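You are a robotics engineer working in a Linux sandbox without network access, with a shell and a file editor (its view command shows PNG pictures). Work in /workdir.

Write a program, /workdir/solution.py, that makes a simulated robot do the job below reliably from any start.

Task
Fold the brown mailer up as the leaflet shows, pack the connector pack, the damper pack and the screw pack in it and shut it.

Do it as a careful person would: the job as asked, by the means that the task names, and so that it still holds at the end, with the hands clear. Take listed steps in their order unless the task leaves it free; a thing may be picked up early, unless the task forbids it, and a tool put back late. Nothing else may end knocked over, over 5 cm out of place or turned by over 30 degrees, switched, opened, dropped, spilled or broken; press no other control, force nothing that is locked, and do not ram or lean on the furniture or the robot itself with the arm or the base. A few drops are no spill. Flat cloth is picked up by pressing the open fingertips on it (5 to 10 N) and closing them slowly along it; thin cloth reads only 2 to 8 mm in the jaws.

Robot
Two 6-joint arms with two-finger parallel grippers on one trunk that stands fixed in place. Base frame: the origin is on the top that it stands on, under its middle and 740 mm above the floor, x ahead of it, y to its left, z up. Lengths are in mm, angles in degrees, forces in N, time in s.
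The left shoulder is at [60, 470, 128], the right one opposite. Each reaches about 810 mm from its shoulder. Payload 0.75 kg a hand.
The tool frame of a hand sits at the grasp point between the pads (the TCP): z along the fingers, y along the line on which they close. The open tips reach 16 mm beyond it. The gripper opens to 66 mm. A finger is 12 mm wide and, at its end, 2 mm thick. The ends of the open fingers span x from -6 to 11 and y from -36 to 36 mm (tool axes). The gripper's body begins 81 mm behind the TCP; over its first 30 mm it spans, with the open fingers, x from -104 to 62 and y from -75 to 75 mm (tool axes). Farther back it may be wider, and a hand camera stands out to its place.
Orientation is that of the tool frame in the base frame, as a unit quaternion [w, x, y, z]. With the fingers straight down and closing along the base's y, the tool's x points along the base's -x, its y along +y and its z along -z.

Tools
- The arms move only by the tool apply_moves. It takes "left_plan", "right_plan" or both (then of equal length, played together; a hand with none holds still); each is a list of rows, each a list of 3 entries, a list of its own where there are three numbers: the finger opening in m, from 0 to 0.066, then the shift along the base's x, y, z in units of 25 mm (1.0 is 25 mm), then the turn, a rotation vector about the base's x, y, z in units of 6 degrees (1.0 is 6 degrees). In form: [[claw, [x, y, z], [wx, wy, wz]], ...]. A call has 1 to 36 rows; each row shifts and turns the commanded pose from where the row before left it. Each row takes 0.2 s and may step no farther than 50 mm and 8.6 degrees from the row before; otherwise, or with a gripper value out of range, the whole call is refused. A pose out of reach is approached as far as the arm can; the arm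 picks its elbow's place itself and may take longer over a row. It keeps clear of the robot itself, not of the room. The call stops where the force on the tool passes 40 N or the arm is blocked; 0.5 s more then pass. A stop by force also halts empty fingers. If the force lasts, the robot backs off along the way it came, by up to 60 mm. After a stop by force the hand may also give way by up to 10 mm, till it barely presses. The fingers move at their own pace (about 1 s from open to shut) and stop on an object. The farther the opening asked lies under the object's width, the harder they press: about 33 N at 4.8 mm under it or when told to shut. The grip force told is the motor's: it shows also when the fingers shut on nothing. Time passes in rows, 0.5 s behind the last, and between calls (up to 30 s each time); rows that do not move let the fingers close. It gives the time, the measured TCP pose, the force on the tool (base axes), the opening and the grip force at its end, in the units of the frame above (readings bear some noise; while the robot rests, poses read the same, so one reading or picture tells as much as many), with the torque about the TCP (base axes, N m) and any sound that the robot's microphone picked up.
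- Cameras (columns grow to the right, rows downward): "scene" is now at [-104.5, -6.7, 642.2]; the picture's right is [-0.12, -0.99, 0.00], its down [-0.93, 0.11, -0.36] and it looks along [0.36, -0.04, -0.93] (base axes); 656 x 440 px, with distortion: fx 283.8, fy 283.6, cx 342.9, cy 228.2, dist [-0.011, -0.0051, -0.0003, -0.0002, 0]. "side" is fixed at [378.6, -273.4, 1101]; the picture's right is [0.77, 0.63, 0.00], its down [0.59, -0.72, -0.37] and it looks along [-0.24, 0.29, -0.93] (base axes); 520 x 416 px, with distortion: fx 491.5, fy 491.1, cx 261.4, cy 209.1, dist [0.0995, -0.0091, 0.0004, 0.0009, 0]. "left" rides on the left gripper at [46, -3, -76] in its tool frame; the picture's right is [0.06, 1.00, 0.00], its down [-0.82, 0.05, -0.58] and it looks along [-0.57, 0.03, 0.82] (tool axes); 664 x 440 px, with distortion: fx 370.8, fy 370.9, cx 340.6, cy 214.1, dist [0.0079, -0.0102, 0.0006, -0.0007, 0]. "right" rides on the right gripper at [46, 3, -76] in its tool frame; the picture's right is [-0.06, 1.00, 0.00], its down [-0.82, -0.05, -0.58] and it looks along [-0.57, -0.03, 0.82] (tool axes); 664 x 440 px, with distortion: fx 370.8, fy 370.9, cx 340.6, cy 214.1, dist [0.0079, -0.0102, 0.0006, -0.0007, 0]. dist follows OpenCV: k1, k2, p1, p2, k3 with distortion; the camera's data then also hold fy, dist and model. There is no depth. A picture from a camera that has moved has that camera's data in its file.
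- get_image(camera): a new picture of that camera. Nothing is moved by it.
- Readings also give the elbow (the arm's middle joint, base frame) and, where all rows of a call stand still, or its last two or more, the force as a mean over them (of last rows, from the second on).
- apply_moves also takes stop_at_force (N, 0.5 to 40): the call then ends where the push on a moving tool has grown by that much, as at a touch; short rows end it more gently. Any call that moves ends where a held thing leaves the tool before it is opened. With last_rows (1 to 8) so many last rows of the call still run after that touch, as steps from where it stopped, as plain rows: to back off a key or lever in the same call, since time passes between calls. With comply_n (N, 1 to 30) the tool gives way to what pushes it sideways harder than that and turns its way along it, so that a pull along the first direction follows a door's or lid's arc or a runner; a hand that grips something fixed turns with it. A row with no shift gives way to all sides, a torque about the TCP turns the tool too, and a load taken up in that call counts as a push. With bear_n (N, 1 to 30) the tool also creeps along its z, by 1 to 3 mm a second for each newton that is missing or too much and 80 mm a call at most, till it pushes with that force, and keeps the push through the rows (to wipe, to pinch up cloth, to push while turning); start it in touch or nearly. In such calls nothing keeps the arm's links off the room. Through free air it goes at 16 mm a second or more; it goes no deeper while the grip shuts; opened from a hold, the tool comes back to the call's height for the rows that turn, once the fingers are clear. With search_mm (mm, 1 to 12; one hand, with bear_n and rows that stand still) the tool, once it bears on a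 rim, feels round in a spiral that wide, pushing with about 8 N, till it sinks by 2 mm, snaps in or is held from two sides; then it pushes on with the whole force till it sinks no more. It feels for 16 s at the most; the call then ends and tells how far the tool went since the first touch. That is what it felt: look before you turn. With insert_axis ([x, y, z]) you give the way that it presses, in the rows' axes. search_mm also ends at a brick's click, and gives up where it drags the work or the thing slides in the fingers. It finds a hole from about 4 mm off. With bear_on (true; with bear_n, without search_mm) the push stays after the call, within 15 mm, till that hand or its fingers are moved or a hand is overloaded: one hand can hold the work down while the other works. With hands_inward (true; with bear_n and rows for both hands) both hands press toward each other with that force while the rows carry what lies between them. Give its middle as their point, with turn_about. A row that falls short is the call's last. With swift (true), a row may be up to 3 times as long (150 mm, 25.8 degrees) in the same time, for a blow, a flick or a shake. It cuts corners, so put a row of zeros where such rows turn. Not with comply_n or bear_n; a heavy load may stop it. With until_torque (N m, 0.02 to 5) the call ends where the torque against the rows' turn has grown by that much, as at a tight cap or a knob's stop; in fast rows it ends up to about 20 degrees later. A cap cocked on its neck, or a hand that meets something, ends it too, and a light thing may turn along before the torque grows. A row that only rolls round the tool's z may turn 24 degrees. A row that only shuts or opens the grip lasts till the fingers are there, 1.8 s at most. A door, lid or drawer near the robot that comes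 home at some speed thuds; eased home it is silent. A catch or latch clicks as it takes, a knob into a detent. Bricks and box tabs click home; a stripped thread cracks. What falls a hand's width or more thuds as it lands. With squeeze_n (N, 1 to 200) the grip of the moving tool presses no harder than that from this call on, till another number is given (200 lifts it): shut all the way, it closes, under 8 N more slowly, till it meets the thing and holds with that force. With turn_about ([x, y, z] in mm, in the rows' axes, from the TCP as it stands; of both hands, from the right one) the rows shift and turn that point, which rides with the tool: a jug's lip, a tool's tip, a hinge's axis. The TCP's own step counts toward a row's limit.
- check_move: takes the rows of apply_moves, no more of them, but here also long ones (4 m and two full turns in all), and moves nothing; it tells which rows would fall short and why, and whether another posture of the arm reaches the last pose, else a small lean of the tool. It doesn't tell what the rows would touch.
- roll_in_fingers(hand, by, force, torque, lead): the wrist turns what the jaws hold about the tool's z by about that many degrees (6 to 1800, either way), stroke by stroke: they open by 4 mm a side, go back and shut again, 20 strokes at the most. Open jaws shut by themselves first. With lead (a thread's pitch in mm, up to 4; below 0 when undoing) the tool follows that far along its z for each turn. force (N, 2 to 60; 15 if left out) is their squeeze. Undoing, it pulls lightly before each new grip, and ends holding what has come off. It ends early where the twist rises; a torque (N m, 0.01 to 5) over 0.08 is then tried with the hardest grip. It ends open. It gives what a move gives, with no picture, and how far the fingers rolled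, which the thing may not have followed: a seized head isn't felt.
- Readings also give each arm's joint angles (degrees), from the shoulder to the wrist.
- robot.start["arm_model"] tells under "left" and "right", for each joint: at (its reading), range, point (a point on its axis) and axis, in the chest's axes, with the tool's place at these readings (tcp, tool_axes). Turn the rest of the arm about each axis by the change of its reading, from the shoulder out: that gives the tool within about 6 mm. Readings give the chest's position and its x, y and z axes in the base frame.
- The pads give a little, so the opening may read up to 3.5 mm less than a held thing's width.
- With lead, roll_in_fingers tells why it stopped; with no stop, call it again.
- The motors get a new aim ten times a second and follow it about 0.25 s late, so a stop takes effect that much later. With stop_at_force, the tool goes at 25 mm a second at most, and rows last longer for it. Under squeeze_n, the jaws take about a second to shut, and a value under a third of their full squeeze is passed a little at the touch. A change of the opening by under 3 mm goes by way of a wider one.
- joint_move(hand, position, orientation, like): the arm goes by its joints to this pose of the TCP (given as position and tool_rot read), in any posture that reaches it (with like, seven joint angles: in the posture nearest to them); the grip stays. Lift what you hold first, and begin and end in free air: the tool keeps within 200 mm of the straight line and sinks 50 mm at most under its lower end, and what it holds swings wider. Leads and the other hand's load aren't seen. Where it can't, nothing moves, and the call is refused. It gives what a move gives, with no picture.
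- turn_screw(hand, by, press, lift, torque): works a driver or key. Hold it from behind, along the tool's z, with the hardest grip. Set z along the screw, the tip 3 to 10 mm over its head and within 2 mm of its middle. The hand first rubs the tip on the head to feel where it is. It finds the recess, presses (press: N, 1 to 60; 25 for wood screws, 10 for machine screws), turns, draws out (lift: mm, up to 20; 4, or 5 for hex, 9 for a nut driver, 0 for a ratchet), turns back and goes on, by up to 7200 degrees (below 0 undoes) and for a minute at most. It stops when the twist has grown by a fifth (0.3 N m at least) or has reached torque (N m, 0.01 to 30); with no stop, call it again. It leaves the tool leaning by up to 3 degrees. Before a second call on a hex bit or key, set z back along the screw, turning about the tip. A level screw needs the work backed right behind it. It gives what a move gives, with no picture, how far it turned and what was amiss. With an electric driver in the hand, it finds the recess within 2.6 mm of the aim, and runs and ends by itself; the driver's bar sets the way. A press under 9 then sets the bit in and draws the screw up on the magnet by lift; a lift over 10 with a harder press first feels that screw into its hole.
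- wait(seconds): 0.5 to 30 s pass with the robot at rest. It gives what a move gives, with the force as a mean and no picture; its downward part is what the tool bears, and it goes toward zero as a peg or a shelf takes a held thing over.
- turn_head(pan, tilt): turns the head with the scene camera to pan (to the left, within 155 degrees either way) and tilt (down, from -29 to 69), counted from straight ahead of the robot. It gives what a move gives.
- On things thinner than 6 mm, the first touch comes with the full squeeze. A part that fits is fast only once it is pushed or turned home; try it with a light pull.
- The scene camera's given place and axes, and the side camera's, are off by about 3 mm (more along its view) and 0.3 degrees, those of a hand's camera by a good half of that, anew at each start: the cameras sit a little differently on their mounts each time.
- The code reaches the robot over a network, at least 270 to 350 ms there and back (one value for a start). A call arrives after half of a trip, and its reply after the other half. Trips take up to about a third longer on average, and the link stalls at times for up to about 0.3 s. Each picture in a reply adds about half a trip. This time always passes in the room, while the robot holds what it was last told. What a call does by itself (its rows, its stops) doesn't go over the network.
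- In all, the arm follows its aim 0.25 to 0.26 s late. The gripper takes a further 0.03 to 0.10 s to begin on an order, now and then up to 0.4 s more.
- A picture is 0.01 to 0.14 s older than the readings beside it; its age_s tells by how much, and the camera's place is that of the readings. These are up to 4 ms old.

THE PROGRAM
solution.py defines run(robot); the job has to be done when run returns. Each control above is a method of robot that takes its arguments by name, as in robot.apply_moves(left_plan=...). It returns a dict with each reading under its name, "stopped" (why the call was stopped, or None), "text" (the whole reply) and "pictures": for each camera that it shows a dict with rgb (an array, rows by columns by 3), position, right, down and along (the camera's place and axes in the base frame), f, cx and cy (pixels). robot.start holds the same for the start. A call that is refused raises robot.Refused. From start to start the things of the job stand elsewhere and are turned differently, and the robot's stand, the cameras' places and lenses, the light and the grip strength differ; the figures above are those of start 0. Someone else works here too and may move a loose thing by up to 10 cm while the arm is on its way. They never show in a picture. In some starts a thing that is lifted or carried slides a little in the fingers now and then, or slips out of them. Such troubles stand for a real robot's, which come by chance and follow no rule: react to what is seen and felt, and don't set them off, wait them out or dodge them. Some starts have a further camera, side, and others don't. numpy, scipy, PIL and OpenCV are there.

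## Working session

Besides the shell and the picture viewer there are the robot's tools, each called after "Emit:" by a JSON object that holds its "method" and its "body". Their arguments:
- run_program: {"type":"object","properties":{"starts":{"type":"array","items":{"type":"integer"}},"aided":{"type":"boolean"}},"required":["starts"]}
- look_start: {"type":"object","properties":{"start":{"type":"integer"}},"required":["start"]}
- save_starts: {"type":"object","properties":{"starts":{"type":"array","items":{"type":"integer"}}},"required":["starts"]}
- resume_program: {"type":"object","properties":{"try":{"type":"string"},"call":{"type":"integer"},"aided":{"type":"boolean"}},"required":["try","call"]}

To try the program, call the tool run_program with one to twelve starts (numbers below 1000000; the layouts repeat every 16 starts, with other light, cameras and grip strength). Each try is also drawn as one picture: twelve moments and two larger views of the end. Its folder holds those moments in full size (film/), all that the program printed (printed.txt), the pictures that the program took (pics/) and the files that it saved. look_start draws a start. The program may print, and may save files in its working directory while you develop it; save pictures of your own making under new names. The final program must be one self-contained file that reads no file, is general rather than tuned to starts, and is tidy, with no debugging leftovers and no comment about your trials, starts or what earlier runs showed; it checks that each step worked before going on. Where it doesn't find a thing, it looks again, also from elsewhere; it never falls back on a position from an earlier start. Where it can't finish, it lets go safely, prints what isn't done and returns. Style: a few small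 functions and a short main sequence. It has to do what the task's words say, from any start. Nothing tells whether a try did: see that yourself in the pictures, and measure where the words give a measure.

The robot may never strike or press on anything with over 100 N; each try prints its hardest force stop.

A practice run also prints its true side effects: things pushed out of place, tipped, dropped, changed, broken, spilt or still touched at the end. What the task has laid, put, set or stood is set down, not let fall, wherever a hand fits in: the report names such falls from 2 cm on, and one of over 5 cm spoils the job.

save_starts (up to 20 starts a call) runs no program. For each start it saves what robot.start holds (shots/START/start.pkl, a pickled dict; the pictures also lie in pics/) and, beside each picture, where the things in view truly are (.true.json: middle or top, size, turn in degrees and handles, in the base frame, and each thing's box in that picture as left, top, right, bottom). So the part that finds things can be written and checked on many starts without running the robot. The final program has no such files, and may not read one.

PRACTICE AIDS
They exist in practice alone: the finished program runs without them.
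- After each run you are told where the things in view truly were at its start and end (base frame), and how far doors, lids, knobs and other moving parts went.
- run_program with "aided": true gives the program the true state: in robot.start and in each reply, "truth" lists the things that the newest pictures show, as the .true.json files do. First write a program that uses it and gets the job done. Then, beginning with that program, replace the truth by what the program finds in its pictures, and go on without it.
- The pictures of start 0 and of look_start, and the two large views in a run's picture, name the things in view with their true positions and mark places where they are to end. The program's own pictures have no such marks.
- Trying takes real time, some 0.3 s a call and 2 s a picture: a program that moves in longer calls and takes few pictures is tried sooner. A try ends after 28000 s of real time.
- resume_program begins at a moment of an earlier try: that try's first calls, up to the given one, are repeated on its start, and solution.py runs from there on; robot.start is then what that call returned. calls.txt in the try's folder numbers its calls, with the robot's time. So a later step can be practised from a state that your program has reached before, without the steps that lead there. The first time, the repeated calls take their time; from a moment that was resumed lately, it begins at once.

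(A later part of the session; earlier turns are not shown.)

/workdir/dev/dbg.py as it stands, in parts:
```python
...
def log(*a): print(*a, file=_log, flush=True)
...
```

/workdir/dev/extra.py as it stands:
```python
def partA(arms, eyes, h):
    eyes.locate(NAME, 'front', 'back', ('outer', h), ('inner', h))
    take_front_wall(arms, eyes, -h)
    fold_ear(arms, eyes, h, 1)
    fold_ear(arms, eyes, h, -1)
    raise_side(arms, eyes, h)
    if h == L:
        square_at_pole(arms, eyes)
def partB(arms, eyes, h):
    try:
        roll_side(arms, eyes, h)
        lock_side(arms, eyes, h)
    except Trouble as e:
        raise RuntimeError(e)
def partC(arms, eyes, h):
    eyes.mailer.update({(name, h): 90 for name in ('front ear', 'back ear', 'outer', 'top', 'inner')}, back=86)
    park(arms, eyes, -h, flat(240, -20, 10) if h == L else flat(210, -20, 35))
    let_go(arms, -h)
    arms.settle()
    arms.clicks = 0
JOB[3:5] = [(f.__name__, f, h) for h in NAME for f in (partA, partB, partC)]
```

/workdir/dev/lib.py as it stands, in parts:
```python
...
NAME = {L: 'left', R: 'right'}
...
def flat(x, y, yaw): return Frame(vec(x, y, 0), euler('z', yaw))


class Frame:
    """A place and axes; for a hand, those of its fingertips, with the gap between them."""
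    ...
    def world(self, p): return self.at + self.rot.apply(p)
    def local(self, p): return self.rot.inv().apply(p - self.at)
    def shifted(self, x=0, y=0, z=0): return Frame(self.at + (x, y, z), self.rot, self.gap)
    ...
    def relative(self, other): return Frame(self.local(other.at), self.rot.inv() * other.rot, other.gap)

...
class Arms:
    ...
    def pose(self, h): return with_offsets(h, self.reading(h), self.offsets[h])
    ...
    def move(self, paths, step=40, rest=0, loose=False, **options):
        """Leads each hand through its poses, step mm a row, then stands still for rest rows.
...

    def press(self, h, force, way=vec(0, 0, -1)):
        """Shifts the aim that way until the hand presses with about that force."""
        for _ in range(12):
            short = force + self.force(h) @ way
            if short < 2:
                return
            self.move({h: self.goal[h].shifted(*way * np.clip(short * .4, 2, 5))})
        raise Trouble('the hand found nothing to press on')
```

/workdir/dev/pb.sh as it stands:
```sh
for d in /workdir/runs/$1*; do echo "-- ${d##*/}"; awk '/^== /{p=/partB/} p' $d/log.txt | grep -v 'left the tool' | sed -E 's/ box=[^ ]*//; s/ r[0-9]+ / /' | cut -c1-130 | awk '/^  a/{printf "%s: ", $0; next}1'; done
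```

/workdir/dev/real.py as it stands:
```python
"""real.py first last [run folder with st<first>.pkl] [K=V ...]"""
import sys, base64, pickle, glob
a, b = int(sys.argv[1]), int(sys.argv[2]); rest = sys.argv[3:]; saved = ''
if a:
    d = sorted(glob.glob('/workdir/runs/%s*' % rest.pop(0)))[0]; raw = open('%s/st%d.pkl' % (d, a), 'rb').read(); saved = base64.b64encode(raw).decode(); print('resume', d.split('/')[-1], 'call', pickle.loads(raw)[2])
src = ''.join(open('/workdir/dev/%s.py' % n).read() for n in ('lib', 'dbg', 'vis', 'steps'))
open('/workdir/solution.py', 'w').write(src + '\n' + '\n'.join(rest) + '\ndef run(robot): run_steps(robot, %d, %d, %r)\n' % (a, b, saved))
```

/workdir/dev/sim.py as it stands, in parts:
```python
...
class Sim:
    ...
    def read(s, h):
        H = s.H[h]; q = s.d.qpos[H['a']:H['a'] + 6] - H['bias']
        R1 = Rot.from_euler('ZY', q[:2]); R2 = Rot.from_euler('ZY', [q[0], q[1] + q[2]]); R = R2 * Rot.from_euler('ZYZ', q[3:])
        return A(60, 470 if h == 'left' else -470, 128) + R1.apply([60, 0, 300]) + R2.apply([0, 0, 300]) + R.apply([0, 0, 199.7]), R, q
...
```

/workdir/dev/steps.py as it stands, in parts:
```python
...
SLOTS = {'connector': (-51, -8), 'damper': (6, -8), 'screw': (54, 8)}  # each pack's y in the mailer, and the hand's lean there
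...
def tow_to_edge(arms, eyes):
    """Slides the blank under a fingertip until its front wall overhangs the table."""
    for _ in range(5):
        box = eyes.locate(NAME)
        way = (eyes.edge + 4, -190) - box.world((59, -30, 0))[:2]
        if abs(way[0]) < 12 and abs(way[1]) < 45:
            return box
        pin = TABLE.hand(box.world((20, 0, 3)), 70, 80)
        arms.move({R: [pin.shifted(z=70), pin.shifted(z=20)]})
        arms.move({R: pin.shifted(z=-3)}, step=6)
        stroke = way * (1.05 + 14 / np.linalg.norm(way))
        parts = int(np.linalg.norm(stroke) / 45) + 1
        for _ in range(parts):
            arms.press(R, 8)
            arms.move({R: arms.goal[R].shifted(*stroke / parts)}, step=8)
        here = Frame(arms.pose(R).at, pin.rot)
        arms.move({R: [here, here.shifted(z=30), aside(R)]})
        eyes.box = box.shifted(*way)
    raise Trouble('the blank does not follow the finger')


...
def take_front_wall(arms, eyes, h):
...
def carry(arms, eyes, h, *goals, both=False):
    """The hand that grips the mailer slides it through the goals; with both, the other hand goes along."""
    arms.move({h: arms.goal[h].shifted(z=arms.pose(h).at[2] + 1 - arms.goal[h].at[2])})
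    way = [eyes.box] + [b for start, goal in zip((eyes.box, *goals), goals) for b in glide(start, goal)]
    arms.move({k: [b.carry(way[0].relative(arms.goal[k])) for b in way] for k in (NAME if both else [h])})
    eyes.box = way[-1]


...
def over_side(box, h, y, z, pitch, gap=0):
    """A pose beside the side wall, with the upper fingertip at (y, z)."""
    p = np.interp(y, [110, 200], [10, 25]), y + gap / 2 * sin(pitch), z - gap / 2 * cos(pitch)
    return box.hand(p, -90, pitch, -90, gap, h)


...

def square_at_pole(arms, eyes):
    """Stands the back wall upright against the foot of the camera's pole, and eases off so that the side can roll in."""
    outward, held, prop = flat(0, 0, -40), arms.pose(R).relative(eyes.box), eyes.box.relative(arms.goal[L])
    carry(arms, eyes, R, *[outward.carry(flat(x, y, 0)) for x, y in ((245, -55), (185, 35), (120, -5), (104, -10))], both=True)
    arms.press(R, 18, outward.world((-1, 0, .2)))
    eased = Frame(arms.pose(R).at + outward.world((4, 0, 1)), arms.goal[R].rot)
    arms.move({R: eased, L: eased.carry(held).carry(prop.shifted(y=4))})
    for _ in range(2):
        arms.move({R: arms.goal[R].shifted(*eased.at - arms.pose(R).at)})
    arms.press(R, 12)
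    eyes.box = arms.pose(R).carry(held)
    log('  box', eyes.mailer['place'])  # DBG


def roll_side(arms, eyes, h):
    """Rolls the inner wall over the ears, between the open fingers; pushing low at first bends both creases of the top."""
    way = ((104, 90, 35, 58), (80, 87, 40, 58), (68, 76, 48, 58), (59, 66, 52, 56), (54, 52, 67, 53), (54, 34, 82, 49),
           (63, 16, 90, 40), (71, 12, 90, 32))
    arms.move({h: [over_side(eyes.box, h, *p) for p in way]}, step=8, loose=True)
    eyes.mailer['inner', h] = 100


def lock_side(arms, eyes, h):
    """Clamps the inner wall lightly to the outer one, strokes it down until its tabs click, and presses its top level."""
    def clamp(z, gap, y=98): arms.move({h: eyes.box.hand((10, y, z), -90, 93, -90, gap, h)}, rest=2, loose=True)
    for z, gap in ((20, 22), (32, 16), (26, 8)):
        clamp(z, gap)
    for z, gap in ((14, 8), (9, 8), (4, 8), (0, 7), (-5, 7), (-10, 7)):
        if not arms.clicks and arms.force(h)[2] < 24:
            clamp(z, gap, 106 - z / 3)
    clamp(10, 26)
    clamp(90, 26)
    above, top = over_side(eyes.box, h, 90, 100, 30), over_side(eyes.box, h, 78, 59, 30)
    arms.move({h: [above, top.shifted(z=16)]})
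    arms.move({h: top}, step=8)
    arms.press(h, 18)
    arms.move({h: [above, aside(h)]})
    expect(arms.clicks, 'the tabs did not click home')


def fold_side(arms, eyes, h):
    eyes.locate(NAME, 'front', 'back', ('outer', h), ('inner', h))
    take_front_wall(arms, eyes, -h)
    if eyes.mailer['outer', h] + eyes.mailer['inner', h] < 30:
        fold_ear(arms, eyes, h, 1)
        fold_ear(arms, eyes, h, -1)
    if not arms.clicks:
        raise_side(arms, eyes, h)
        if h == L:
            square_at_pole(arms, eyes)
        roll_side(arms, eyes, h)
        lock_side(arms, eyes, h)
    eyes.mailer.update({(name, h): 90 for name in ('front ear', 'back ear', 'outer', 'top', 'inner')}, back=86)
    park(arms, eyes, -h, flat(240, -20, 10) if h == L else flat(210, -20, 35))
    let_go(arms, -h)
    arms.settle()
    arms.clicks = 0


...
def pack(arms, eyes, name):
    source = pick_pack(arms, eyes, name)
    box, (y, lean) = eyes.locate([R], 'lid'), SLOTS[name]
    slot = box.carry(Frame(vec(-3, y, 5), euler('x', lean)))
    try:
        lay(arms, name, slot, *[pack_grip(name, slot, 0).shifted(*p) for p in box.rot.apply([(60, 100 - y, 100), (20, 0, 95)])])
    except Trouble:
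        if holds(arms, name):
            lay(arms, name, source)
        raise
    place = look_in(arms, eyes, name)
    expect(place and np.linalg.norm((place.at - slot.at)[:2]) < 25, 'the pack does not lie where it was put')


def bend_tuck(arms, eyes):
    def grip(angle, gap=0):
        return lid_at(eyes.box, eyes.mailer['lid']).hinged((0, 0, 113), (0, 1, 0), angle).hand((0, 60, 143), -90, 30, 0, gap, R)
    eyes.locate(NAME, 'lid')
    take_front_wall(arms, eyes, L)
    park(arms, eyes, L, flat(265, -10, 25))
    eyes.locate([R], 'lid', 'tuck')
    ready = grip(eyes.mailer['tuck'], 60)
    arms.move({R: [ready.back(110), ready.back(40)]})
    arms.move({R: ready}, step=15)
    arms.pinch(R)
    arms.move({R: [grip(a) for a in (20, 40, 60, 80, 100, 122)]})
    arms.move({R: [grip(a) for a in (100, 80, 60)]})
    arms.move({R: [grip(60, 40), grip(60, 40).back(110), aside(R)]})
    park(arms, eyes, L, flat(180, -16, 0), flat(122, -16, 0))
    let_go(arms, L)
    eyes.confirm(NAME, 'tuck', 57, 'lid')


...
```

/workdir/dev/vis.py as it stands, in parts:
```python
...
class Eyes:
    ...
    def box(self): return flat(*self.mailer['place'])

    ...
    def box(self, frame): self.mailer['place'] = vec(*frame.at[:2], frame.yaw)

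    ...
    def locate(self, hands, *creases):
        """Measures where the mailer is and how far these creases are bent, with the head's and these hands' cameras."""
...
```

View /tmp/ov.png

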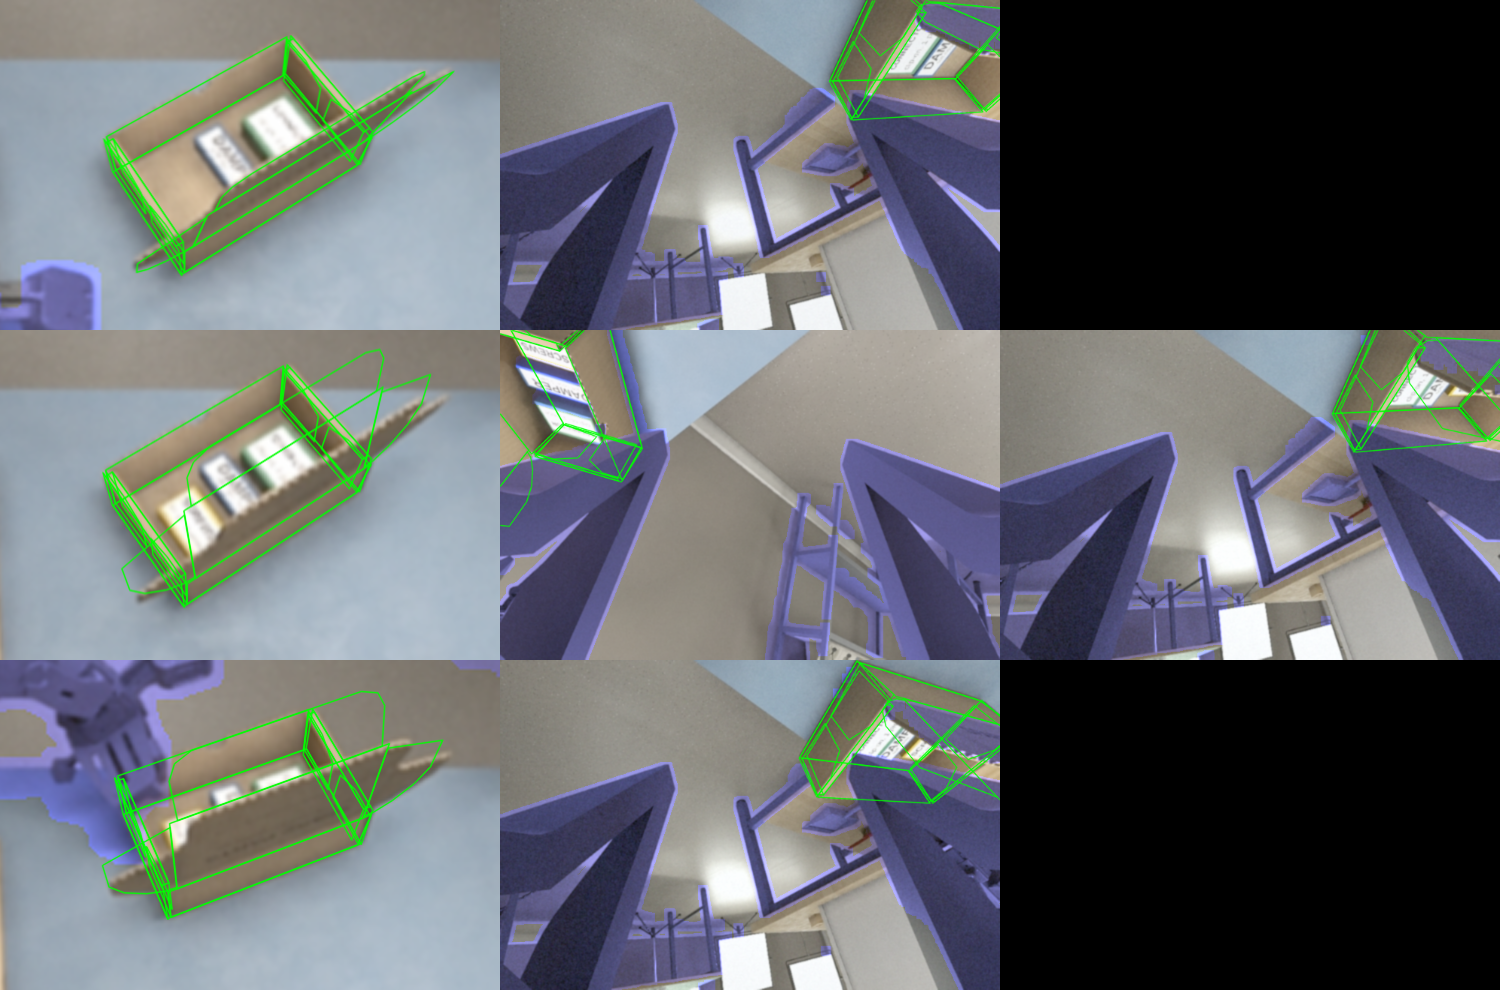

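Emit:
{"method": "resume_program", "body": {"try": "059_start53", "call": 69, "aided": true}}

```text
start 53: the program ran to its end; ended at 239 s after 59 calls; force stops 1, the hardest at 40 N; side effects: spares box front is still touched; spares box back is still touched; spares box right inner is still touched; picture: runs/060_start53/film.png
truly, at the start (base frame, mm): brown mailer middle [152.0, -108.0, 2.0], turned 70.0 degrees; connector pack middle [135.0, 282.0, 28.0], turned 85.0 degrees; brown mailer inside top [149.0, -107.0, 3.0], turned 70.0 degrees; damper pack middle [214.0, 277.0, 23.0], turned 90.0 degrees; screw pack middle [56.0, 288.0, 22.0], turned 80.0 degrees; brown mailer right front ear middle [278.0, -25.0, 2.0], turned to -0.0 degrees (shut 90.0, open 0.0); brown mailer right wall top middle [209.0, 47.0, 2.0], turned to 0.0 degrees (shut 90.0, open 0.0); brown mailer right outer wall middle [197.0, 14.0, 2.0], turned to -0.0 degrees (shut 90.0, open 0.0); brown mailer right inner wall middle [221.0, 79.0, 2.0], turned to 0.0 degrees (shut 90.0, open 0.0); brown mailer front wall middle [237.0, -139.0, 2.0], turned to 0.0 degrees (shut 90.0, open 0.0); brown mailer right back ear middle [110.0, 36.0, 2.0], turned to 0.0 degrees (shut 90.0, open 0.0); brown mailer back wall middle [67.0, -77.0, 2.0], turned to -0.0 degrees (shut 90.0, open 0.0); brown mailer left front ear middle [194.0, -253.0, 2.0], turned to -0.0 degrees (shut 90.0, open 0.0); brown mailer right lid wing middle [21.0, 58.0, 2.0], turned to 0.0 degrees (shut 90.0, open 0.0); brown mailer left outer wall middle [107.0, -230.0, 2.0], turned to -0.0 degrees (shut 90.0, open 0.0); brown mailer lid middle [-16.0, -46.0, 2.0], turned to -0.0 degrees (shut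 90.0, open 0.0)
truly, at the end (base frame, mm): brown mailer middle [85.0, -69.0, 2.0], turned 49.0 degrees; connector pack middle [135.0, 282.0, 28.0], turned 85.0 degrees; brown mailer inside top [82.0, -67.0, 3.0], turned 49.0 degrees; damper pack middle [214.0, 277.0, 23.0], turned 90.0 degrees; screw pack middle [56.0, 288.0, 22.0], turned 80.0 degrees; brown mailer right outer wall middle [149.0, 5.0, 33.0], turned to 90.1 degrees (shut 90.0, open 0.0); brown mailer right front ear middle [172.0, -19.0, 32.0], turned to 89.7 degrees (shut 90.0, open 0.0); brown mailer right inner wall middle [144.0, 0.0, 36.0], turned to 114.1 degrees (shut 90.0, open 0.0); brown mailer right back ear middle [122.0, 24.0, 31.0], turned to 89.7 degrees (shut 90.0, open 0.0); brown mailer right wall top middle [147.0, 3.0, 66.0], turned to 65.2 degrees (shut 90.0, open 0.0); brown mailer left front ear middle [51.0, -200.0, 32.0], turned to -1.3 degrees (shut 90.0, open 0.0); brown mailer front wall middle [129.0, -108.0, 33.0], turned to 89.5 degrees (shut 90.0, open 0.0); brown mailer left outer wall middle [0.0, -168.0, 2.0], turned to 0.7 degrees (shut 90.0, open 0.0); brown mailer back wall middle [40.0, -31.0, 33.0], turned to 91.4 degrees (shut 90.0, open 0.0); brown mailer left wall top middle [-23.0, -194.0, 2.0], turned to -0.0 degrees (shut 90.0, open 0.0); brown mailer right lid wing middle [104.0, 60.0, 121.0], turned to -1.4 degrees (shut 90.0, open 0.0)
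truly, parts that move: brown mailer right front ear turns from 90 (shut) to 0 (open) degrees: -0 at the start, -1.1 to 162.6 on the way, 89.7 at the end; brown mailer right wall top turns from 90 (shut) to 0 (open) degrees: 0 at the start, 0 to 71 on the way, 65.2 at the end; brown mailer right outer wall turns from 90 (shut) to 0 (open) degrees: -0 at the start, -0.8 to 90.4 on the way, 90.1 at the end; brown mailer right inner wall turns from 90 (shut) to 0 (open) degrees: 0 at the start, 0 to 116.1 on the way, 114.1 at the end; brown mailer front wall turns from 90 (shut) to 0 (open) degrees: 0 at the start, 0 to 99.5 on the way, 89.5 at the end; brown mailer right back ear turns from 90 (shut) to 0 (open) degrees: 0 at the start, -3.8 to 131.2 on the way, 89.7 at the end; brown mailer back wall turns from 90 (shut) to 0 (open) degrees: -0 at the start, -0.1 to 136.6 on the way, 91.4 at the end; brown mailer left front ear turns from 90 (shut) to 0 (open) degrees: -0 at the start, -1.4 to -0 on the way, -1.3 at the end
```

```bash
cd /workdir/dev; grep -B12 -m1 '^  box' ../runs/060_start53/log.txt | sed -E 's/ r[0-9]+ / /g; s/ g[0-9]+//g; s/l\([^)]*\) e\([^)]*\) F\([^)]*\)//' | cut -c1-110; bash pb.sh 060 | head -8
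```

```text
206 r(49 -65 31) e(6 1 -3) F(5 -3 0) | Lwt=8 fw=90 box=85,-72,2/-41/0
207 r(50 -65 30) e(9 1 -4) F(8 -6 2) | box=84,-70,2/-42/0
208 r(49 -66 31) e(11 1 -5) F(10 -7 2) | fw=92 box=84,-69,2/-42/0
209 r(49 -65 30) e(14 1 -5) F(12 -7 4) | box=83,-69,2/-42/0
210 r(48 -65 30) e(16 1 -6) F(13 -6 0) | Llw=-2
211 r(48 -65 31) e(18 1 -6) F(15 -7 3) | 
212 r(48 -65 30) e(20 1 -7) F(17 -9 6) | 
213 r(48 -65 30) e(22 1 -7) F(18 -11 7) | 
214 r(51 -65 31) e(0 1 -1) F(-3 2 1)  | Lwt=6 fw=89 box=85,-69,2/-42/1
216 r(50 -67 31) e(2 1 -1) F(-1 3 -2) | Liw=4 box=85,-70,3/-41/1
217 r(51 -65 31) e(4 0 -1) F(3 -1 -2) | Lwt=4 box=84,-71,3/-42/1
218 r(49 -66 30) e(2 1 2) F(7 -10 20) | box=84,-70,2/-41/0
  box [ 69.  -71.5 -40.6]
-- 060_start53
== 4 partB call 117 Lbe=90 Lfe=90 Liw=4 Llw=-2 Low=90 Lwt=5 bw=47 fw=90 lid=-14
223 l(2 77 16) e(3 1 4) F(1 0 2) g31 | Liw=86 Lwt=71 bw=91 tabL(66.9 9.3)
225 l(-1 85 19) e(0 -2 -1) F(0 -2 -1) g22 | Liw=102 Lwt=67 tabL(79.2 6.0)
227 l(-2 85 27) e(-2 -1 -5) F(0 -1 -4) g14 | Liw=110 Lwt=63 tabL(84.5 5.3)
229 l(0 87 27) e(1 1 1) F(-2 2 10) g9 | Liw=116 tabL(91.9 4.7)
230 l(0 87 25) e(1 -2 11) F(-4 3 16) g8 | 
232 l(2 87 22) e(2 -4 13) F(-3 3 17) g9 |  tabL(91.8 4.6)
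```

```bash
cd /workdir/dev; bash pb.sh 060 | sed -n '9,16p'; tail -32 ../runs/059_start53/log.txt | grep -v 'left the tool' | sed -E 's/ box=[^ ]*//; s/ r[0-9]+ / /' | cut -c1-120 | head -14
```

```text
233 l(2 87 18) e(3 -6 14) F(-2 1 18) g9 | 
235 l(3 87 15) e(3 -7 15) F(-2 1 18) g9 | Lwt=65 tabL(91.9 4.5)
236 l(3 87 11) e(4 -9 16) F(-1 -1 18) g9 | Liw=114
238 l(4 87 8) e(4 -10 18) F(-1 -2 17) g9 |  tabL(91.9 4.4)
   !! stops so far: 1, the hardest at 40 N | stopped in row 2 (left hand): the force on the tool passed its limit at 40 N (the rea
239 l(1 89 2) e(3 4 -8) F(-1 0 1) g14 | tabL(91.4 4.5)
^^^^^^^^^^^^^^^^^^^^^^^^^
  File "solution.py", line 21, in expect
396 r(52 -64 32) e(1 -2 0) F(0 -1 -1) g2 | 
397 r(50 -65 31) e(0 0 4) F(4 -10 18) g2 |
  box [ 70.1 -75.6 -39.6]
402 l(5 79 17) e(3 1 5) F(1 0 2) g32 | Liw=105 Low=88 Lwt=53 bw=90 tabL(68.8 11.5)
404 l(2 87 19) e(-1 -2 -1) F(-1 -1 -3) g22 | Liw=118 Low=90 tabL(83.7 6.4)
405 l(0 88 28) e(-2 -1 -4) F(1 -1 -3) g16 | Liw=120 tabL(86.2 6.0)
407 l(1 88 28) e(-2 -1 2) F(-1 0 2) g9 | Lwt=58 tabL(91.6 5.3)
408 l(0 88 25) e(-1 -4 11) F(-5 2 15) g8 | Lwt=60 tabL(91.8 5.0)
410 l(1 88 22) e(0 -6 13) F(-3 1 16) g9 | 
411 l(2 88 19) e(1 -8 15) F(-3 0 17) g9 | Liw=118 tabL(91.9 4.9)
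413 l(3 88 16) e(1 -9 16) F(-2 -1 17) g9 | Lwt=62 tabL(91.8 4.8)
414 l(3 88 12) e(2 -10 17) F(-2 -1 17) g9 | Liw=116 tabL(91.9 4.7)
416 l(4 89 8) e(2 -12 18) F(0 -3 17) g9 | Lwt=65 tabL(91.9 4.6)
417 l(0 87 14) e(-1 -2 4) F(0 0 1) g26 | Liw=112 Lwt=57 tabL(80.2 6.8)
```

```bash
cd /workdir/dev; python - <<'E'
s=open('steps.py').read()
old=s[s.index("def square_at_pole"):s.index("def lock_side")]
new='''def square_at_pole(arms, eyes):
    """Stands the back wall against the foot of the camera's pole, and eases off until the side has just room to roll in."""
    outward, held, prop = flat(0, 0, -40), arms.pose(R).relative(eyes.box), eyes.box.relative(arms.goal[L])
    carry(arms, eyes, R, *[outward.carry(flat(x, y, 0)) for x, y in ((245, -55), (185, 35), (120, -5), (104, -10))], both=True)
    arms.press(R, 15, outward.world((-1, 0, .2)))
    stop, lead = Frame(arms.pose(R).at, arms.goal[R].rot), 8
    for _ in range(6):
        eased = stop.shifted(*outward.world((lead, 0, 1)))
        arms.move({R: eased, L: eased.carry(held).carry(prop.shifted(y=4))})
        arms.press(R, 12)
        short = 5 - outward.local(arms.pose(R).at - stop.at)[0]
        log('  short %.1f' % short)  # DBG
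        if abs(short) < 1.2:
            break
        lead += short
    eyes.box = arms.pose(R).carry(held)
    log('  box', eyes.mailer['place'])  # DBG


def roll_side(arms, eyes, h):
    """Creases the wall's top with the upper finger, and rolls the inner wall over the ears between the open fingers."""
    def follow(*way): arms.move({h: [over_side(eyes.box, h, *p) for p in way]}, step=8, loose=True)
    follow((104, 90, 35, 58), (72, 84, 35, 58), (82, 76, 25, 30), (82, 60, 25, 30))
    arms.press(h, 16)
    follow((82, 76, 25, 30), (68, 76, 48, 58), (59, 66, 52, 56), (54, 52, 67, 53), (54, 34, 82, 49), (63, 16, 90, 40), (71, 12, 90, 32))
    eyes.mailer['inner', h] = 100


'''
s=s.replace(old,new)
s=s.replace("""    clamp(10, 26)
    clamp(90, 26)""","""    arms.unload(h)
    clamp(15, 26)
    clamp(90, 26)""")
s=s.replace("""    arms.move({h: arms.goal[h].shifted(z=arms.pose(h).at[2] + 1 - arms.goal[h].at[2])})
""","""    arms.unload(h)
""")
s=s.replace("'top', 'inner')}, back=86)","'top', 'inner')}, back=88, lid=-12)")
s=s.replace("box, (y, lean) = eyes.locate([R], 'lid'), SLOTS[name]","box, (y, lean) = eyes.locate([R]), SLOTS[name]")
s=s.replace("""    eyes.locate(NAME, 'lid')
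    take_front_wall(arms, eyes, L)""","""    eyes.locate(NAME)
    take_front_wall(arms, eyes, L)""").replace("eyes.locate([R], 'lid', 'tuck')","eyes.locate([R], 'tuck')")
open('steps.py','w').write(s)
l=open('lib.py').read()
l=l.replace('''    def press(self, h''','''    def unload(self, h):
        """Raises the aim until the hand no longer presses down."""
        self.move({h: self.goal[h].shifted(z=self.pose(h).at[2] + 1 - self.goal[h].at[2])})

    def press(self, h''')
open('lib.py','w').write(l)
E
python real.py 4 4 060_start53 "SNAP=None" "$(cat extra.py)"
```

```text
resume 060_start53 call 117
```

Emit:
{"method": "resume_program", "body": {"try": "060_start53", "call": 117, "aided": true}}

```text
start 53: the program ran to its end; ended at 255 s after 19 calls; force stops 0; side effects: spares box front is still touched; spares box back is still touched; picture: runs/061_start53/film.png
truly, at the start (base frame, mm): brown mailer middle [152.0, -108.0, 2.0], turned 70.0 degrees; connector pack middle [135.0, 282.0, 28.0], turned 85.0 degrees; brown mailer inside top [149.0, -107.0, 3.0], turned 70.0 degrees; damper pack middle [214.0, 277.0, 23.0], turned 90.0 degrees; screw pack middle [56.0, 288.0, 22.0], turned 80.0 degrees; brown mailer right front ear middle [278.0, -25.0, 2.0], turned to -0.0 degrees (shut 90.0, open 0.0); brown mailer right wall top middle [209.0, 47.0, 2.0], turned to 0.0 degrees (shut 90.0, open 0.0); brown mailer right outer wall middle [197.0, 14.0, 2.0], turned to -0.0 degrees (shut 90.0, open 0.0); brown mailer right inner wall middle [221.0, 79.0, 2.0], turned to 0.0 degrees (shut 90.0, open 0.0); brown mailer front wall middle [237.0, -139.0, 2.0], turned to 0.0 degrees (shut 90.0, open 0.0); brown mailer right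 back ear middle [110.0, 36.0, 2.0], turned to 0.0 degrees (shut 90.0, open 0.0); brown mailer back wall middle [67.0, -77.0, 2.0], turned to -0.0 degrees (shut 90.0, open 0.0); brown mailer left front ear middle [194.0, -253.0, 2.0], turned to -0.0 degrees (shut 90.0, open 0.0); brown mailer right lid wing middle [21.0, 58.0, 2.0], turned to 0.0 degrees (shut 90.0, open 0.0); brown mailer left outer wall middle [107.0, -230.0, 2.0], turned to -0.0 degrees (shut 90.0, open 0.0); brown mailer lid middle [-16.0, -46.0, 2.0], turned to -0.0 degrees (shut 90.0, open 0.0)
truly, at the end (base frame, mm): brown mailer middle [86.0, -68.0, 2.0], turned 49.0 degrees; connector pack middle [135.0, 282.0, 28.0], turned 85.0 degrees; brown mailer inside top [83.0, -66.0, 3.0], turned 49.0 degrees; damper pack middle [214.0, 277.0, 23.0], turned 90.0 degrees; screw pack middle [56.0, 288.0, 22.0], turned 80.0 degrees; brown mailer left front ear middle [51.0, -199.0, 32.0], turned to -1.3 degrees (shut 90.0, open 0.0); brown mailer front wall middle [130.0, -107.0, 33.0], turned to 89.8 degrees (shut 90.0, open 0.0); brown mailer left outer wall middle [0.0, -166.0, 2.0], turned to 0.8 degrees (shut 90.0, open 0.0); brown mailer left wall top middle [-22.0, -193.0, 3.0], turned to -0.0 degrees (shut 90.0, open 0.0); brown mailer left back ear middle [-38.0, -121.0, 32.0], turned to -0.9 degrees (shut 90.0, open 0.0); brown mailer back wall middle [42.0, -30.0, 33.0], turned to 91.2 degrees (shut 90.0, open 0.0); brown mailer left inner wall middle [-45.0, -218.0, 3.0], turned to -0.0 degrees (shut 90.0, open 0.0); brown mailer left lid wing middle [-39.0, -106.0, 122.0], turned to 0.7 degrees (shut 90.0, open 0.0); brown mailer right front ear middle [174.0, -17.0, 32.0], turned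 to 86.3 degrees (shut 90.0, open 0.0); brown mailer lid middle [33.0, -23.0, 121.0], turned to -13.1 degrees (shut 90.0, open 0.0); brown mailer right back ear middle [125.0, 25.0, 31.0], turned to 87.6 degrees (shut 90.0, open 0.0)
truly, parts that move: brown mailer right front ear turns from 90 (shut) to 0 (open) degrees: -0 at the start, -1.1 to 162.6 on the way, 86.3 at the end; brown mailer right wall top turns from 90 (shut) to 0 (open) degrees: 0 at the start, 0 to 69.8 on the way, 35.1 at the end; brown mailer right outer wall turns from 90 (shut) to 0 (open) degrees: -0 at the start, -0.8 to 90.4 on the way, 51.8 at the end; brown mailer right inner wall turns from 90 (shut) to 0 (open) degrees: 0 at the start, 0 to 115.8 on the way, 85.3 at the end; brown mailer front wall turns from 90 (shut) to 0 (open) degrees: 0 at the start, 0 to 92.3 on the way, 89.8 at the end; brown mailer right back ear turns from 90 (shut) to 0 (open) degrees: 0 at the start, -1 to 131.2 on the way, 87.6 at the end; brown mailer back wall turns from 90 (shut) to 0 (open) degrees: -0 at the start, -0 to 91.4 on the way, 91.2 at the end; brown mailer left front ear turns from 90 (shut) to 0 (open) degrees: -0 at the start, -1.4 to -0 on the way, -1.3 at the end
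```

```bash
cd /workdir/dev; bash pb.sh 061 | head -24; python real.py 4 7 055_start47 "SNAP=None" "$(cat extra.py)"
```

```text
-- 061_start53
== 4 partB call 117 Lbe=90 Lfe=90 Liw=4 Llw=-2 Low=90 Lwt=5 bw=47 fw=90 lid=-14
222 l(7 85 56) e(8 8 10) F(-7 9 17) g31 | Liw=7 Lwt=60
226 l(4 77 17) e(5 1 5) F(1 0 3) g30 | Liw=87 Lwt=70 bw=91 tabL(66.9 9.3)
228 l(-1 85 18) e(0 -3 -2) F(1 -1 -2) g22 | Liw=102 Lwt=67 tabL(79.5 5.9)
230 l(-2 85 25) e(-1 -2 -7) F(0 -3 1) g16 | Liw=107 Lwt=64 tabL(82.3 5.6)
232 l(-1 88 25) e(0 1 -1) F(-2 2 9) g9 | Liw=116 tabL(91.8 4.6)
233 l(0 88 20) e(1 -2 6) F(-1 0 12) g9 | 
234 l(2 87 18) e(2 -4 9) F(-2 -1 11) g9 |
236 l(2 87 14) e(2 -6 10) F(1 -2 12) g9 | 
237 l(2 87 14) e(2 -7 14) F(-2 -1 19) g8 |  tabL(91.9 4.6)
239 l(2 87 13) e(2 -9 18) F(-4 1 25) g8 |  tabL(91.8 4.5)
240 l(2 88 16) e(1 -7 2) F(3 -5 -2) g8 | tabL(91.9 4.6)
242 l(1 82 18) e(0 -3 3) F(-3 2 0) g26 | Liw=105 Lwt=58 tabL(74.8 8.2)
243 l(-1 84 86) e(0 -1 -4) F(0 -1 -1) g26 | Lbe=88 Lfe=87 Liw=68 Low=51 Lwt=37
247 l(1 63 76) e(1 -2 1) F(-1 0 0) g0 | Liw=73 Lwt=39
248 l(0 63 67) e(0 -2 8) F(-6 6 11) g0 | Liw=82
249 l(0 62 67) e(0 -3 10) F(-7 7 13) g0 | Lbe=90 Lfe=91 Lwt=37
250 l(-1 61 66) e(0 -3 12) F(-9 8 16) g0 | Lbe=94 Lfe=97 Liw=85
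251 l(-1 60 66) e(0 -4 13) F(-8 7 18) g0 | Lbe=98 Lfe=102 Lwt=35
254 l(-56 386 169) e(-3 -2 -1) F(2 0 -1) g66 | Lbe=88 Lfe=86
Traceback (most recent call last):
  File "solution.py", line 965, in partB
    lock_side(arms, eyes, h)
resume 055_start47 call 125
```

Emit:
{"method": "resume_program", "body": {"try": "055_start47", "call": 125, "aided": true}}

```text
start 47: the program ran to its end; ended at 271 s after 25 calls; force stops 0; side effects: spares box front is still touched; spares box back is still touched; picture: runs/062_start47/film.png
truly, at the start (base frame, mm): brown mailer middle [198.0, -43.0, 2.0], turned 118.0 degrees; connector pack middle [207.0, 286.0, 28.0], turned 98.0 degrees; brown mailer inside top [195.0, -45.0, 3.0], turned 118.0 degrees; damper pack middle [285.0, 298.0, 23.0], turned 103.0 degrees; screw pack middle [129.0, 273.0, 22.0], turned 93.0 degrees; parts board middle [204.0, 285.0, 6.0], turned 99.0 degrees; brown mailer left inner wall middle [291.0, -220.0, 2.0], turned to 0.0 degrees (shut 90.0, open 0.0); brown mailer left wall top middle [275.0, -189.0, 2.0], turned to 0.0 degrees (shut 90.0, open 0.0); brown mailer left outer wall middle [259.0, -158.0, 2.0], turned to -0.0 degrees (shut 90.0, open 0.0); brown mailer left back ear middle [176.0, -192.0, 2.0], turned to 0.0 degrees (shut 90.0, open 0.0); brown mailer left front ear middle [334.0, -109.0, 2.0], turned to -0.0 degrees (shut 90.0, open 0.0); brown mailer left lid wing middle [90.0, -225.0, 2.0], turned to 0.0 degrees (shut 90.0, open 0.0); brown mailer right front ear middle [221.0, 105.0, 2.0], turned to -0.0 degrees (shut 90.0, open 0.0)
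truly, at the end (base frame, mm): brown mailer middle [87.0, -77.0, 2.0], turned 49.0 degrees; connector pack middle [207.0, 286.0, 28.0], turned 98.0 degrees; brown mailer inside top [84.0, -74.0, 3.0], turned 49.0 degrees; damper pack middle [285.0, 298.0, 23.0], turned 103.0 degrees; screw pack middle [129.0, 273.0, 22.0], turned 93.0 degrees; brown mailer front wall middle [133.0, -116.0, 33.0], turned to 87.5 degrees (shut 90.0, open 0.0); brown mailer left front ear middle [54.0, -208.0, 32.0], turned to -0.9 degrees (shut 90.0, open 0.0); brown mailer left outer wall middle [2.0, -176.0, 2.0], turned to 0.8 degrees (shut 90.0, open 0.0); brown mailer left wall top middle [-21.0, -202.0, 3.0], turned to -0.0 degrees (shut 90.0, open 0.0); brown mailer back wall middle [39.0, -36.0, 33.0], turned to 82.4 degrees (shut 90.0, open 0.0); brown mailer left back ear middle [-40.0, -128.0, 32.0], turned to 0.5 degrees (shut 90.0, open 0.0); brown mailer left inner wall middle [-43.0, -228.0, 3.0], turned to -0.0 degrees (shut 90.0, open 0.0); brown mailer right front ear middle [176.0, -26.0, 33.0], turned to 85.5 degrees (shut 90.0, open 0.0); brown mailer left lid wing middle [-48.0, -106.0, 120.0], turned to 0.7 degrees (shut 90.0, open 0.0); brown mailer lid middle [24.0, -22.0, 119.0], turned to -9.0 degrees (shut 90.0, open 0.0); brown mailer right inner wall middle [161.0, 10.0, 70.0], turned to 67.0 degrees (shut 90.0, open 0.0)
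truly, parts that move: brown mailer left inner wall turns from 90 (shut) to 0 (open) degrees: 0 at the start, 0 to 0 on the way, -0 at the end; brown mailer left wall top turns from 90 (shut) to 0 (open) degrees: 0 at the start, 0 to 0 on the way, -0 at the end; brown mailer left outer wall turns from 90 (shut) to 0 (open) degrees: -0 at the start, -0 to 1.3 on the way, 0.8 at the end; brown mailer left back ear turns from 90 (shut) to 0 (open) degrees: 0 at the start, 0 to 0.5 on the way, 0.5 at the end; brown mailer left front ear turns from 90 (shut) to 0 (open) degrees: -0 at the start, -0.9 to -0 on the way, -0.9 at the end; brown mailer left lid wing turns from 90 (shut) to 0 (open) degrees: 0 at the start, 0 to 0.7 on the way, 0.7 at the end; brown mailer right front ear turns from 90 (shut) to 0 (open) degrees: -0 at the start, -0 to 90.5 on the way, 85.5 at the end; brown mailer right inner wall turns from 90 (shut) to 0 (open) degrees: 4.1 at the start, 4.1 to 114.2 on the way, 67 at the end
```

```bash
cd /workdir/dev; bash pb.sh 062 | grep -vE ' g(0|26|66) ' | head -40
```

```text
-- 062_start47
== 4 partB call 125 Lbe=89 Lfe=89 Liw=4 Low=89 Lwt=4 bw=82 fw=88 lid=-8
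232 l(20 95 58) e(9 6 12) F(-2 5 12) g31 | Liw=8 Lwt=53
233 l(20 95 57) e(9 6 13) F(-3 4 13) g32 | Lwt=57
234 l(20 95 57) e(9 6 14) F(-4 7 16) g31 | 
239 l(12 88 16) e(1 0 4) F(1 -1 2) g32 | Liw=89 Lwt=69 tabL(68.2 8.6)
240 l(11 97 21) e(0 -1 1) F(0 -1 -2) g22 | Liw=105 Lwt=67 tabL(83.3 5.1)
242 l(10 97 26) e(-2 -1 -6) F(1 -2 -4) g16 | Liw=110 tabL(87.9 4.6)
243 l(10 96 26) e(-2 -1 0) F(-2 1 4) g9 | Liw=114 tabL(91.8 4.5)
245 l(10 96 26) e(-2 -5 12) F(-5 2 18) g8 | 
246 l(10 96 25) e(-2 -6 16) F(-6 2 21) g8 |  tabL(91.9 4.4)
248 l(11 96 23) e(-1 -8 19) F(-6 3 22) g8 |  tabL(91.8 4.4)
249 l(12 96 21) e(0 -9 21) F(-4 1 22) g8 |  tabL(91.9 4.3)
251 l(13 96 18) e(1 -11 23) F(-5 1 23) g9 | Liw=112 tabL(91.9 4.2)
252 l(14 96 14) e(2 -13 24) F(-3 -1 23) g8 | Lwt=69 tabL(91.9 4.1)
253 l(12 96 19) e(-1 -11 4) F(3 -5 1) g8 | tabL(91.9 4.2)
Traceback (most recent call last):
  File "solution.py", line 965, in partB
    lock_side(arms, eyes, h)
    ~~~~~~~~~^^^^^^^^^^^^^^^
  File "solution.py", line 748, in lock_side
    expect(arms.clicks, 'the tabs did not click home')
    ~~~~~~^^^^^^^^^^^^^^^^^^^^^^^^^^^^^^^^^^^^^^^^^^^^
  File "solution.py", line 21, in expect
    raise Trouble(problem)
<run_path>.Trouble: the tabs did not click home

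During handling of the above exception, another exception occurred:

Traceback (most recent call last):
  File "solution.py", line 247, in run_steps
    if not attempt(JOB[i][1], arms, eyes, *JOB[i][2:]): raise Trouble('gave up')
           ~~~~~~~^^^^^^^^^^^^^^^^^^^^^^^^^^^^^^^^^^^^
  File "solution.py", line 930, in attempt
    step(arms, eyes, *args)
    ~~~~^^^^^^^^^^^^^^^^^^^
  File "solution.py", line 967, in partB
    raise RuntimeError(e)
RuntimeError: the tabs did not click home
```

```bash
cd /workdir/dev; python - <<'E'
s=open('steps.py').read()
old=s[s.index("    follow((104, 90"):s.index("    eyes.mailer['inner', h] = 100")]
new='''    follow((104, 90, 35, 58), (76, 85, 40, 58))
    follow((72, 70, 48, 58))
    follow((72, 54, 52, 58))
    follow((62, 72, 52, 56))
    follow((54, 52, 67, 53), (54, 34, 82, 49), (63, 16, 90, 40), (71, 12, 90, 32))
'''
open('steps.py','w').write(s.replace(old,new))
e=open('extra.py').read()
open('extra.py','w').write(e.replace("raise RuntimeError(e)","raise RuntimeError(e) from None"))
E
sed -i "s/grep -v 'left the tool'/grep -E '^(==|[0-9]|   !!|Runt)' | grep -v 'left the tool'/" pb.sh
python real.py 4 4 060_start53 "SNAP=None" "$(cat extra.py)"
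```

```text
resume 060_start53 call 117
```

Emit:
{"method": "resume_program", "body": {"try": "060_start53", "call": 117, "aided": true}}

```text
start 53: the program ran to its end; ended at 258 s after 23 calls; force stops 0; side effects: spares box front is still touched; spares box back is still touched; picture: runs/063_start53/film.png
truly, at the start (base frame, mm): brown mailer middle [152.0, -108.0, 2.0], turned 70.0 degrees; connector pack middle [135.0, 282.0, 28.0], turned 85.0 degrees; brown mailer inside top [149.0, -107.0, 3.0], turned 70.0 degrees; damper pack middle [214.0, 277.0, 23.0], turned 90.0 degrees; screw pack middle [56.0, 288.0, 22.0], turned 80.0 degrees; brown mailer right front ear middle [278.0, -25.0, 2.0], turned to -0.0 degrees (shut 90.0, open 0.0); brown mailer right wall top middle [209.0, 47.0, 2.0], turned to 0.0 degrees (shut 90.0, open 0.0); brown mailer right outer wall middle [197.0, 14.0, 2.0], turned to -0.0 degrees (shut 90.0, open 0.0); brown mailer right inner wall middle [221.0, 79.0, 2.0], turned to 0.0 degrees (shut 90.0, open 0.0); brown mailer front wall middle [237.0, -139.0, 2.0], turned to 0.0 degrees (shut 90.0, open 0.0); brown mailer right back ear middle [110.0, 36.0, 2.0], turned to 0.0 degrees (shut 90.0, open 0.0); brown mailer back wall middle [67.0, -77.0, 2.0], turned to -0.0 degrees (shut 90.0, open 0.0); brown mailer left front ear middle [194.0, -253.0, 2.0], turned to -0.0 degrees (shut 90.0, open 0.0); brown mailer right lid wing middle [21.0, 58.0, 2.0], turned to 0.0 degrees (shut 90.0, open 0.0); brown mailer left outer wall middle [107.0, -230.0, 2.0], turned to -0.0 degrees (shut 90.0, open 0.0); brown mailer lid middle [-16.0, -46.0, 2.0], turned to -0.0 degrees (shut 90.0, open 0.0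)
truly, at the end (base frame, mm): brown mailer middle [86.0, -68.0, 2.0], turned 49.0 degrees; connector pack middle [135.0, 282.0, 28.0], turned 85.0 degrees; brown mailer inside top [83.0, -65.0, 3.0], turned 49.0 degrees; damper pack middle [214.0, 277.0, 23.0], turned 90.0 degrees; screw pack middle [56.0, 288.0, 22.0], turned 80.0 degrees; brown mailer left front ear middle [52.0, -198.0, 32.0], turned to -1.3 degrees (shut 90.0, open 0.0); brown mailer front wall middle [131.0, -106.0, 33.0], turned to 89.8 degrees (shut 90.0, open 0.0); brown mailer left outer wall middle [1.0, -166.0, 2.0], turned to 0.8 degrees (shut 90.0, open 0.0); brown mailer left wall top middle [-21.0, -193.0, 3.0], turned to -0.0 degrees (shut 90.0, open 0.0); brown mailer left back ear middle [-37.0, -121.0, 32.0], turned to -0.9 degrees (shut 90.0, open 0.0); brown mailer back wall middle [42.0, -30.0, 33.0], turned to 91.4 degrees (shut 90.0, open 0.0); brown mailer left inner wall middle [-44.0, -219.0, 3.0], turned to -0.0 degrees (shut 90.0, open 0.0); brown mailer left lid wing middle [-38.0, -107.0, 122.0], turned to 0.7 degrees (shut 90.0, open 0.0); brown mailer lid middle [34.0, -23.0, 121.0], turned to -13.0 degrees (shut 90.0, open 0.0); brown mailer right front ear middle [174.0, -16.0, 32.0], turned to 86.1 degrees (shut 90.0, open 0.0); brown mailer right back ear middle [124.0, 26.0, 31.0], turned to 87.7 degrees (shut 90.0, open 0.0)
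truly, parts that move: brown mailer right front ear turns from 90 (shut) to 0 (open) degrees: -0 at the start, -0 to 97.2 on the way, 86.1 at the end; brown mailer right wall top turns from 90 (shut) to 0 (open) degrees: 0 at the start, 0 to 68.3 on the way, 35 at the end; brown mailer right outer wall turns from 90 (shut) to 0 (open) degrees: -0 at the start, -0 to 90.4 on the way, 52 at the end; brown mailer right inner wall turns from 90 (shut) to 0 (open) degrees: 0 at the start, 0 to 117.5 on the way, 85.2 at the end; brown mailer front wall turns from 90 (shut) to 0 (open) degrees: 0 at the start, 0 to 90.6 on the way, 89.8 at the end; brown mailer right back ear turns from 90 (shut) to 0 (open) degrees: 0 at the start, 0 to 92.1 on the way, 87.7 at the end; brown mailer back wall turns from 90 (shut) to 0 (open) degrees: -0 at the start, -0 to 91.8 on the way, 91.4 at the end; brown mailer left front ear turns from 90 (shut) to 0 (open) degrees: -0 at the start, -1.3 to -0 on the way, -1.3 at the end
```

```bash
cd /workdir/dev; bash pb.sh 063 | head -20; python real.py 4 7 055_start47 "SNAP=None" "$(cat extra.py)"
```

```text
-- 063_start53
== 4 partB call 117 Lbe=90 Lfe=90 Liw=4 Llw=-2 Low=90 Lwt=5 bw=47 fw=90 lid=-14
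221 l(3 91 62) e(5 7 0) F(-4 6 2) g57 | Liw=11 Lwt=34
222 l(3 85 53) e(4 2 2) F(-3 4 3) g58 | Lwt=64 bw=92
223 l(3 81 43) e(4 -3 7) F(-2 2 6) g58 | Liw=37 Lwt=66
225 l(0 74 53) e(1 1 -2) F(0 0 -1) g56 | Liw=27 Lwt=59
228 l(3 76 16) e(3 1 4) F(1 1 2) g31 | Liw=88 Lwt=68 tabL(66.6 9.6)
230 l(-1 83 20) e(-1 -4 0) F(-1 -2 -2) g23 | Liw=100 Lwt=66 tabL(77.0 6.7)
232 l(-2 85 28) e(-2 -1 -4) F(-1 0 -1) g15 | Liw=110 Lwt=62 tabL(83.7 5.6)
233 l(-1 87 27) e(-1 1 1) F(-4 3 12) g8 | Liw=118 tabL(91.8 4.8)
235 l(0 88 26) e(0 -2 12) F(-7 5 19) g8 | 
236 l(1 87 23) e(1 -4 14) F(-6 3 20) g8 |  tabL(91.9 4.8)
238 l(2 87 20) e(2 -6 16) F(-5 4 20) g8 |  tabL(91.8 4.7)
240 l(2 88 18) e(3 -7 18) F(-4 1 20) g8 | Liw=116 Lwt=64 tabL(91.9 4.7)
241 l(3 88 15) e(4 -8 20) F(-3 1 21) g9 |  tabL(91.9 4.6)
242 l(4 88 11) e(4 -10 21) F(-3 0 22) g8 | Liw=114 Lwt=66 tabL(91.9 4.5)
244 l(3 88 13) e(1 -8 1) F(6 -7 -3) g8 |
245 l(1 83 17) e(-1 -1 2) F(-2 1 0) g26 | Liw=107 Lwt=58 tabL(75.6 8.0)
247 l(-1 84 85) e(-2 0 -5) F(0 -1 -2) g26 | Lbe=88 Lfe=87 Liw=69 Low=52 Lwt=37
250 l(0 63 76) e(-1 -1 1) F(0 0 0) g0 | Liw=73 Lwt=39
resume 055_start47 call 125
```

Emit:
{"method": "resume_program", "body": {"try": "055_start47", "call": 125, "aided": true}}

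```text
start 47: the program ran to its end; ended at 271 s after 27 calls; force stops 0; side effects: spares box front is still touched; spares box back is still touched; picture: runs/064_start47/film.png
truly, at the start (base frame, mm): brown mailer middle [198.0, -43.0, 2.0], turned 118.0 degrees; connector pack middle [207.0, 286.0, 28.0], turned 98.0 degrees; brown mailer inside top [195.0, -45.0, 3.0], turned 118.0 degrees; damper pack middle [285.0, 298.0, 23.0], turned 103.0 degrees; screw pack middle [129.0, 273.0, 22.0], turned 93.0 degrees; parts board middle [204.0, 285.0, 6.0], turned 99.0 degrees; brown mailer left inner wall middle [291.0, -220.0, 2.0], turned to 0.0 degrees (shut 90.0, open 0.0); brown mailer left wall top middle [275.0, -189.0, 2.0], turned to 0.0 degrees (shut 90.0, open 0.0); brown mailer left outer wall middle [259.0, -158.0, 2.0], turned to -0.0 degrees (shut 90.0, open 0.0); brown mailer left back ear middle [176.0, -192.0, 2.0], turned to 0.0 degrees (shut 90.0, open 0.0); brown mailer left front ear middle [334.0, -109.0, 2.0], turned to -0.0 degrees (shut 90.0, open 0.0); brown mailer left lid wing middle [90.0, -225.0, 2.0], turned to 0.0 degrees (shut 90.0, open 0.0); brown mailer right front ear middle [221.0, 105.0, 2.0], turned to -0.0 degrees (shut 90.0, open 0.0)
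truly, at the end (base frame, mm): brown mailer middle [87.0, -77.0, 2.0], turned 49.0 degrees; connector pack middle [207.0, 286.0, 28.0], turned 98.0 degrees; brown mailer inside top [84.0, -74.0, 3.0], turned 49.0 degrees; damper pack middle [285.0, 298.0, 23.0], turned 103.0 degrees; screw pack middle [129.0, 273.0, 22.0], turned 93.0 degrees; brown mailer front wall middle [133.0, -116.0, 33.0], turned to 87.5 degrees (shut 90.0, open 0.0); brown mailer left front ear middle [54.0, -208.0, 32.0], turned to -0.9 degrees (shut 90.0, open 0.0); brown mailer left outer wall middle [2.0, -175.0, 2.0], turned to 0.8 degrees (shut 90.0, open 0.0); brown mailer left wall top middle [-21.0, -202.0, 2.0], turned to -0.0 degrees (shut 90.0, open 0.0); brown mailer back wall middle [39.0, -36.0, 33.0], turned to 82.8 degrees (shut 90.0, open 0.0); brown mailer left inner wall middle [-43.0, -228.0, 3.0], turned to -0.0 degrees (shut 90.0, open 0.0); brown mailer right front ear middle [176.0, -25.0, 33.0], turned to 85.5 degrees (shut 90.0, open 0.0); brown mailer left lid wing middle [-48.0, -106.0, 120.0], turned to 0.7 degrees (shut 90.0, open 0.0); brown mailer lid middle [24.0, -23.0, 119.0], turned to -9.1 degrees (shut 90.0, open 0.0); brown mailer right inner wall middle [162.0, 11.0, 70.0], turned to 67.0 degrees (shut 90.0, open 0.0); brown mailer right back ear middle [123.0, 23.0, 35.0], turned to 79.7 degrees (shut 90.0, open 0.0)
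truly, parts that move: brown mailer left inner wall turns from 90 (shut) to 0 (open) degrees: 0 at the start, 0 to 0 on the way, -0 at the end; brown mailer left wall top turns from 90 (shut) to 0 (open) degrees: 0 at the start, 0 to 0 on the way, -0 at the end; brown mailer left outer wall turns from 90 (shut) to 0 (open) degrees: -0 at the start, -0 to 1.2 on the way, 0.8 at the end; brown mailer left back ear turns from 90 (shut) to 0 (open) degrees: 0 at the start, 0 to 0.5 on the way, 0.5 at the end; brown mailer left front ear turns from 90 (shut) to 0 (open) degrees: -0 at the start, -0.9 to -0 on the way, -0.9 at the end; brown mailer left lid wing turns from 90 (shut) to 0 (open) degrees: 0 at the start, 0 to 0.7 on the way, 0.7 at the end; brown mailer right front ear turns from 90 (shut) to 0 (open) degrees: -0 at the start, -0 to 90.1 on the way, 85.5 at the end; brown mailer right inner wall turns from 90 (shut) to 0 (open) degrees: 4.1 at the start, 4.1 to 115 on the way, 67 at the end
```

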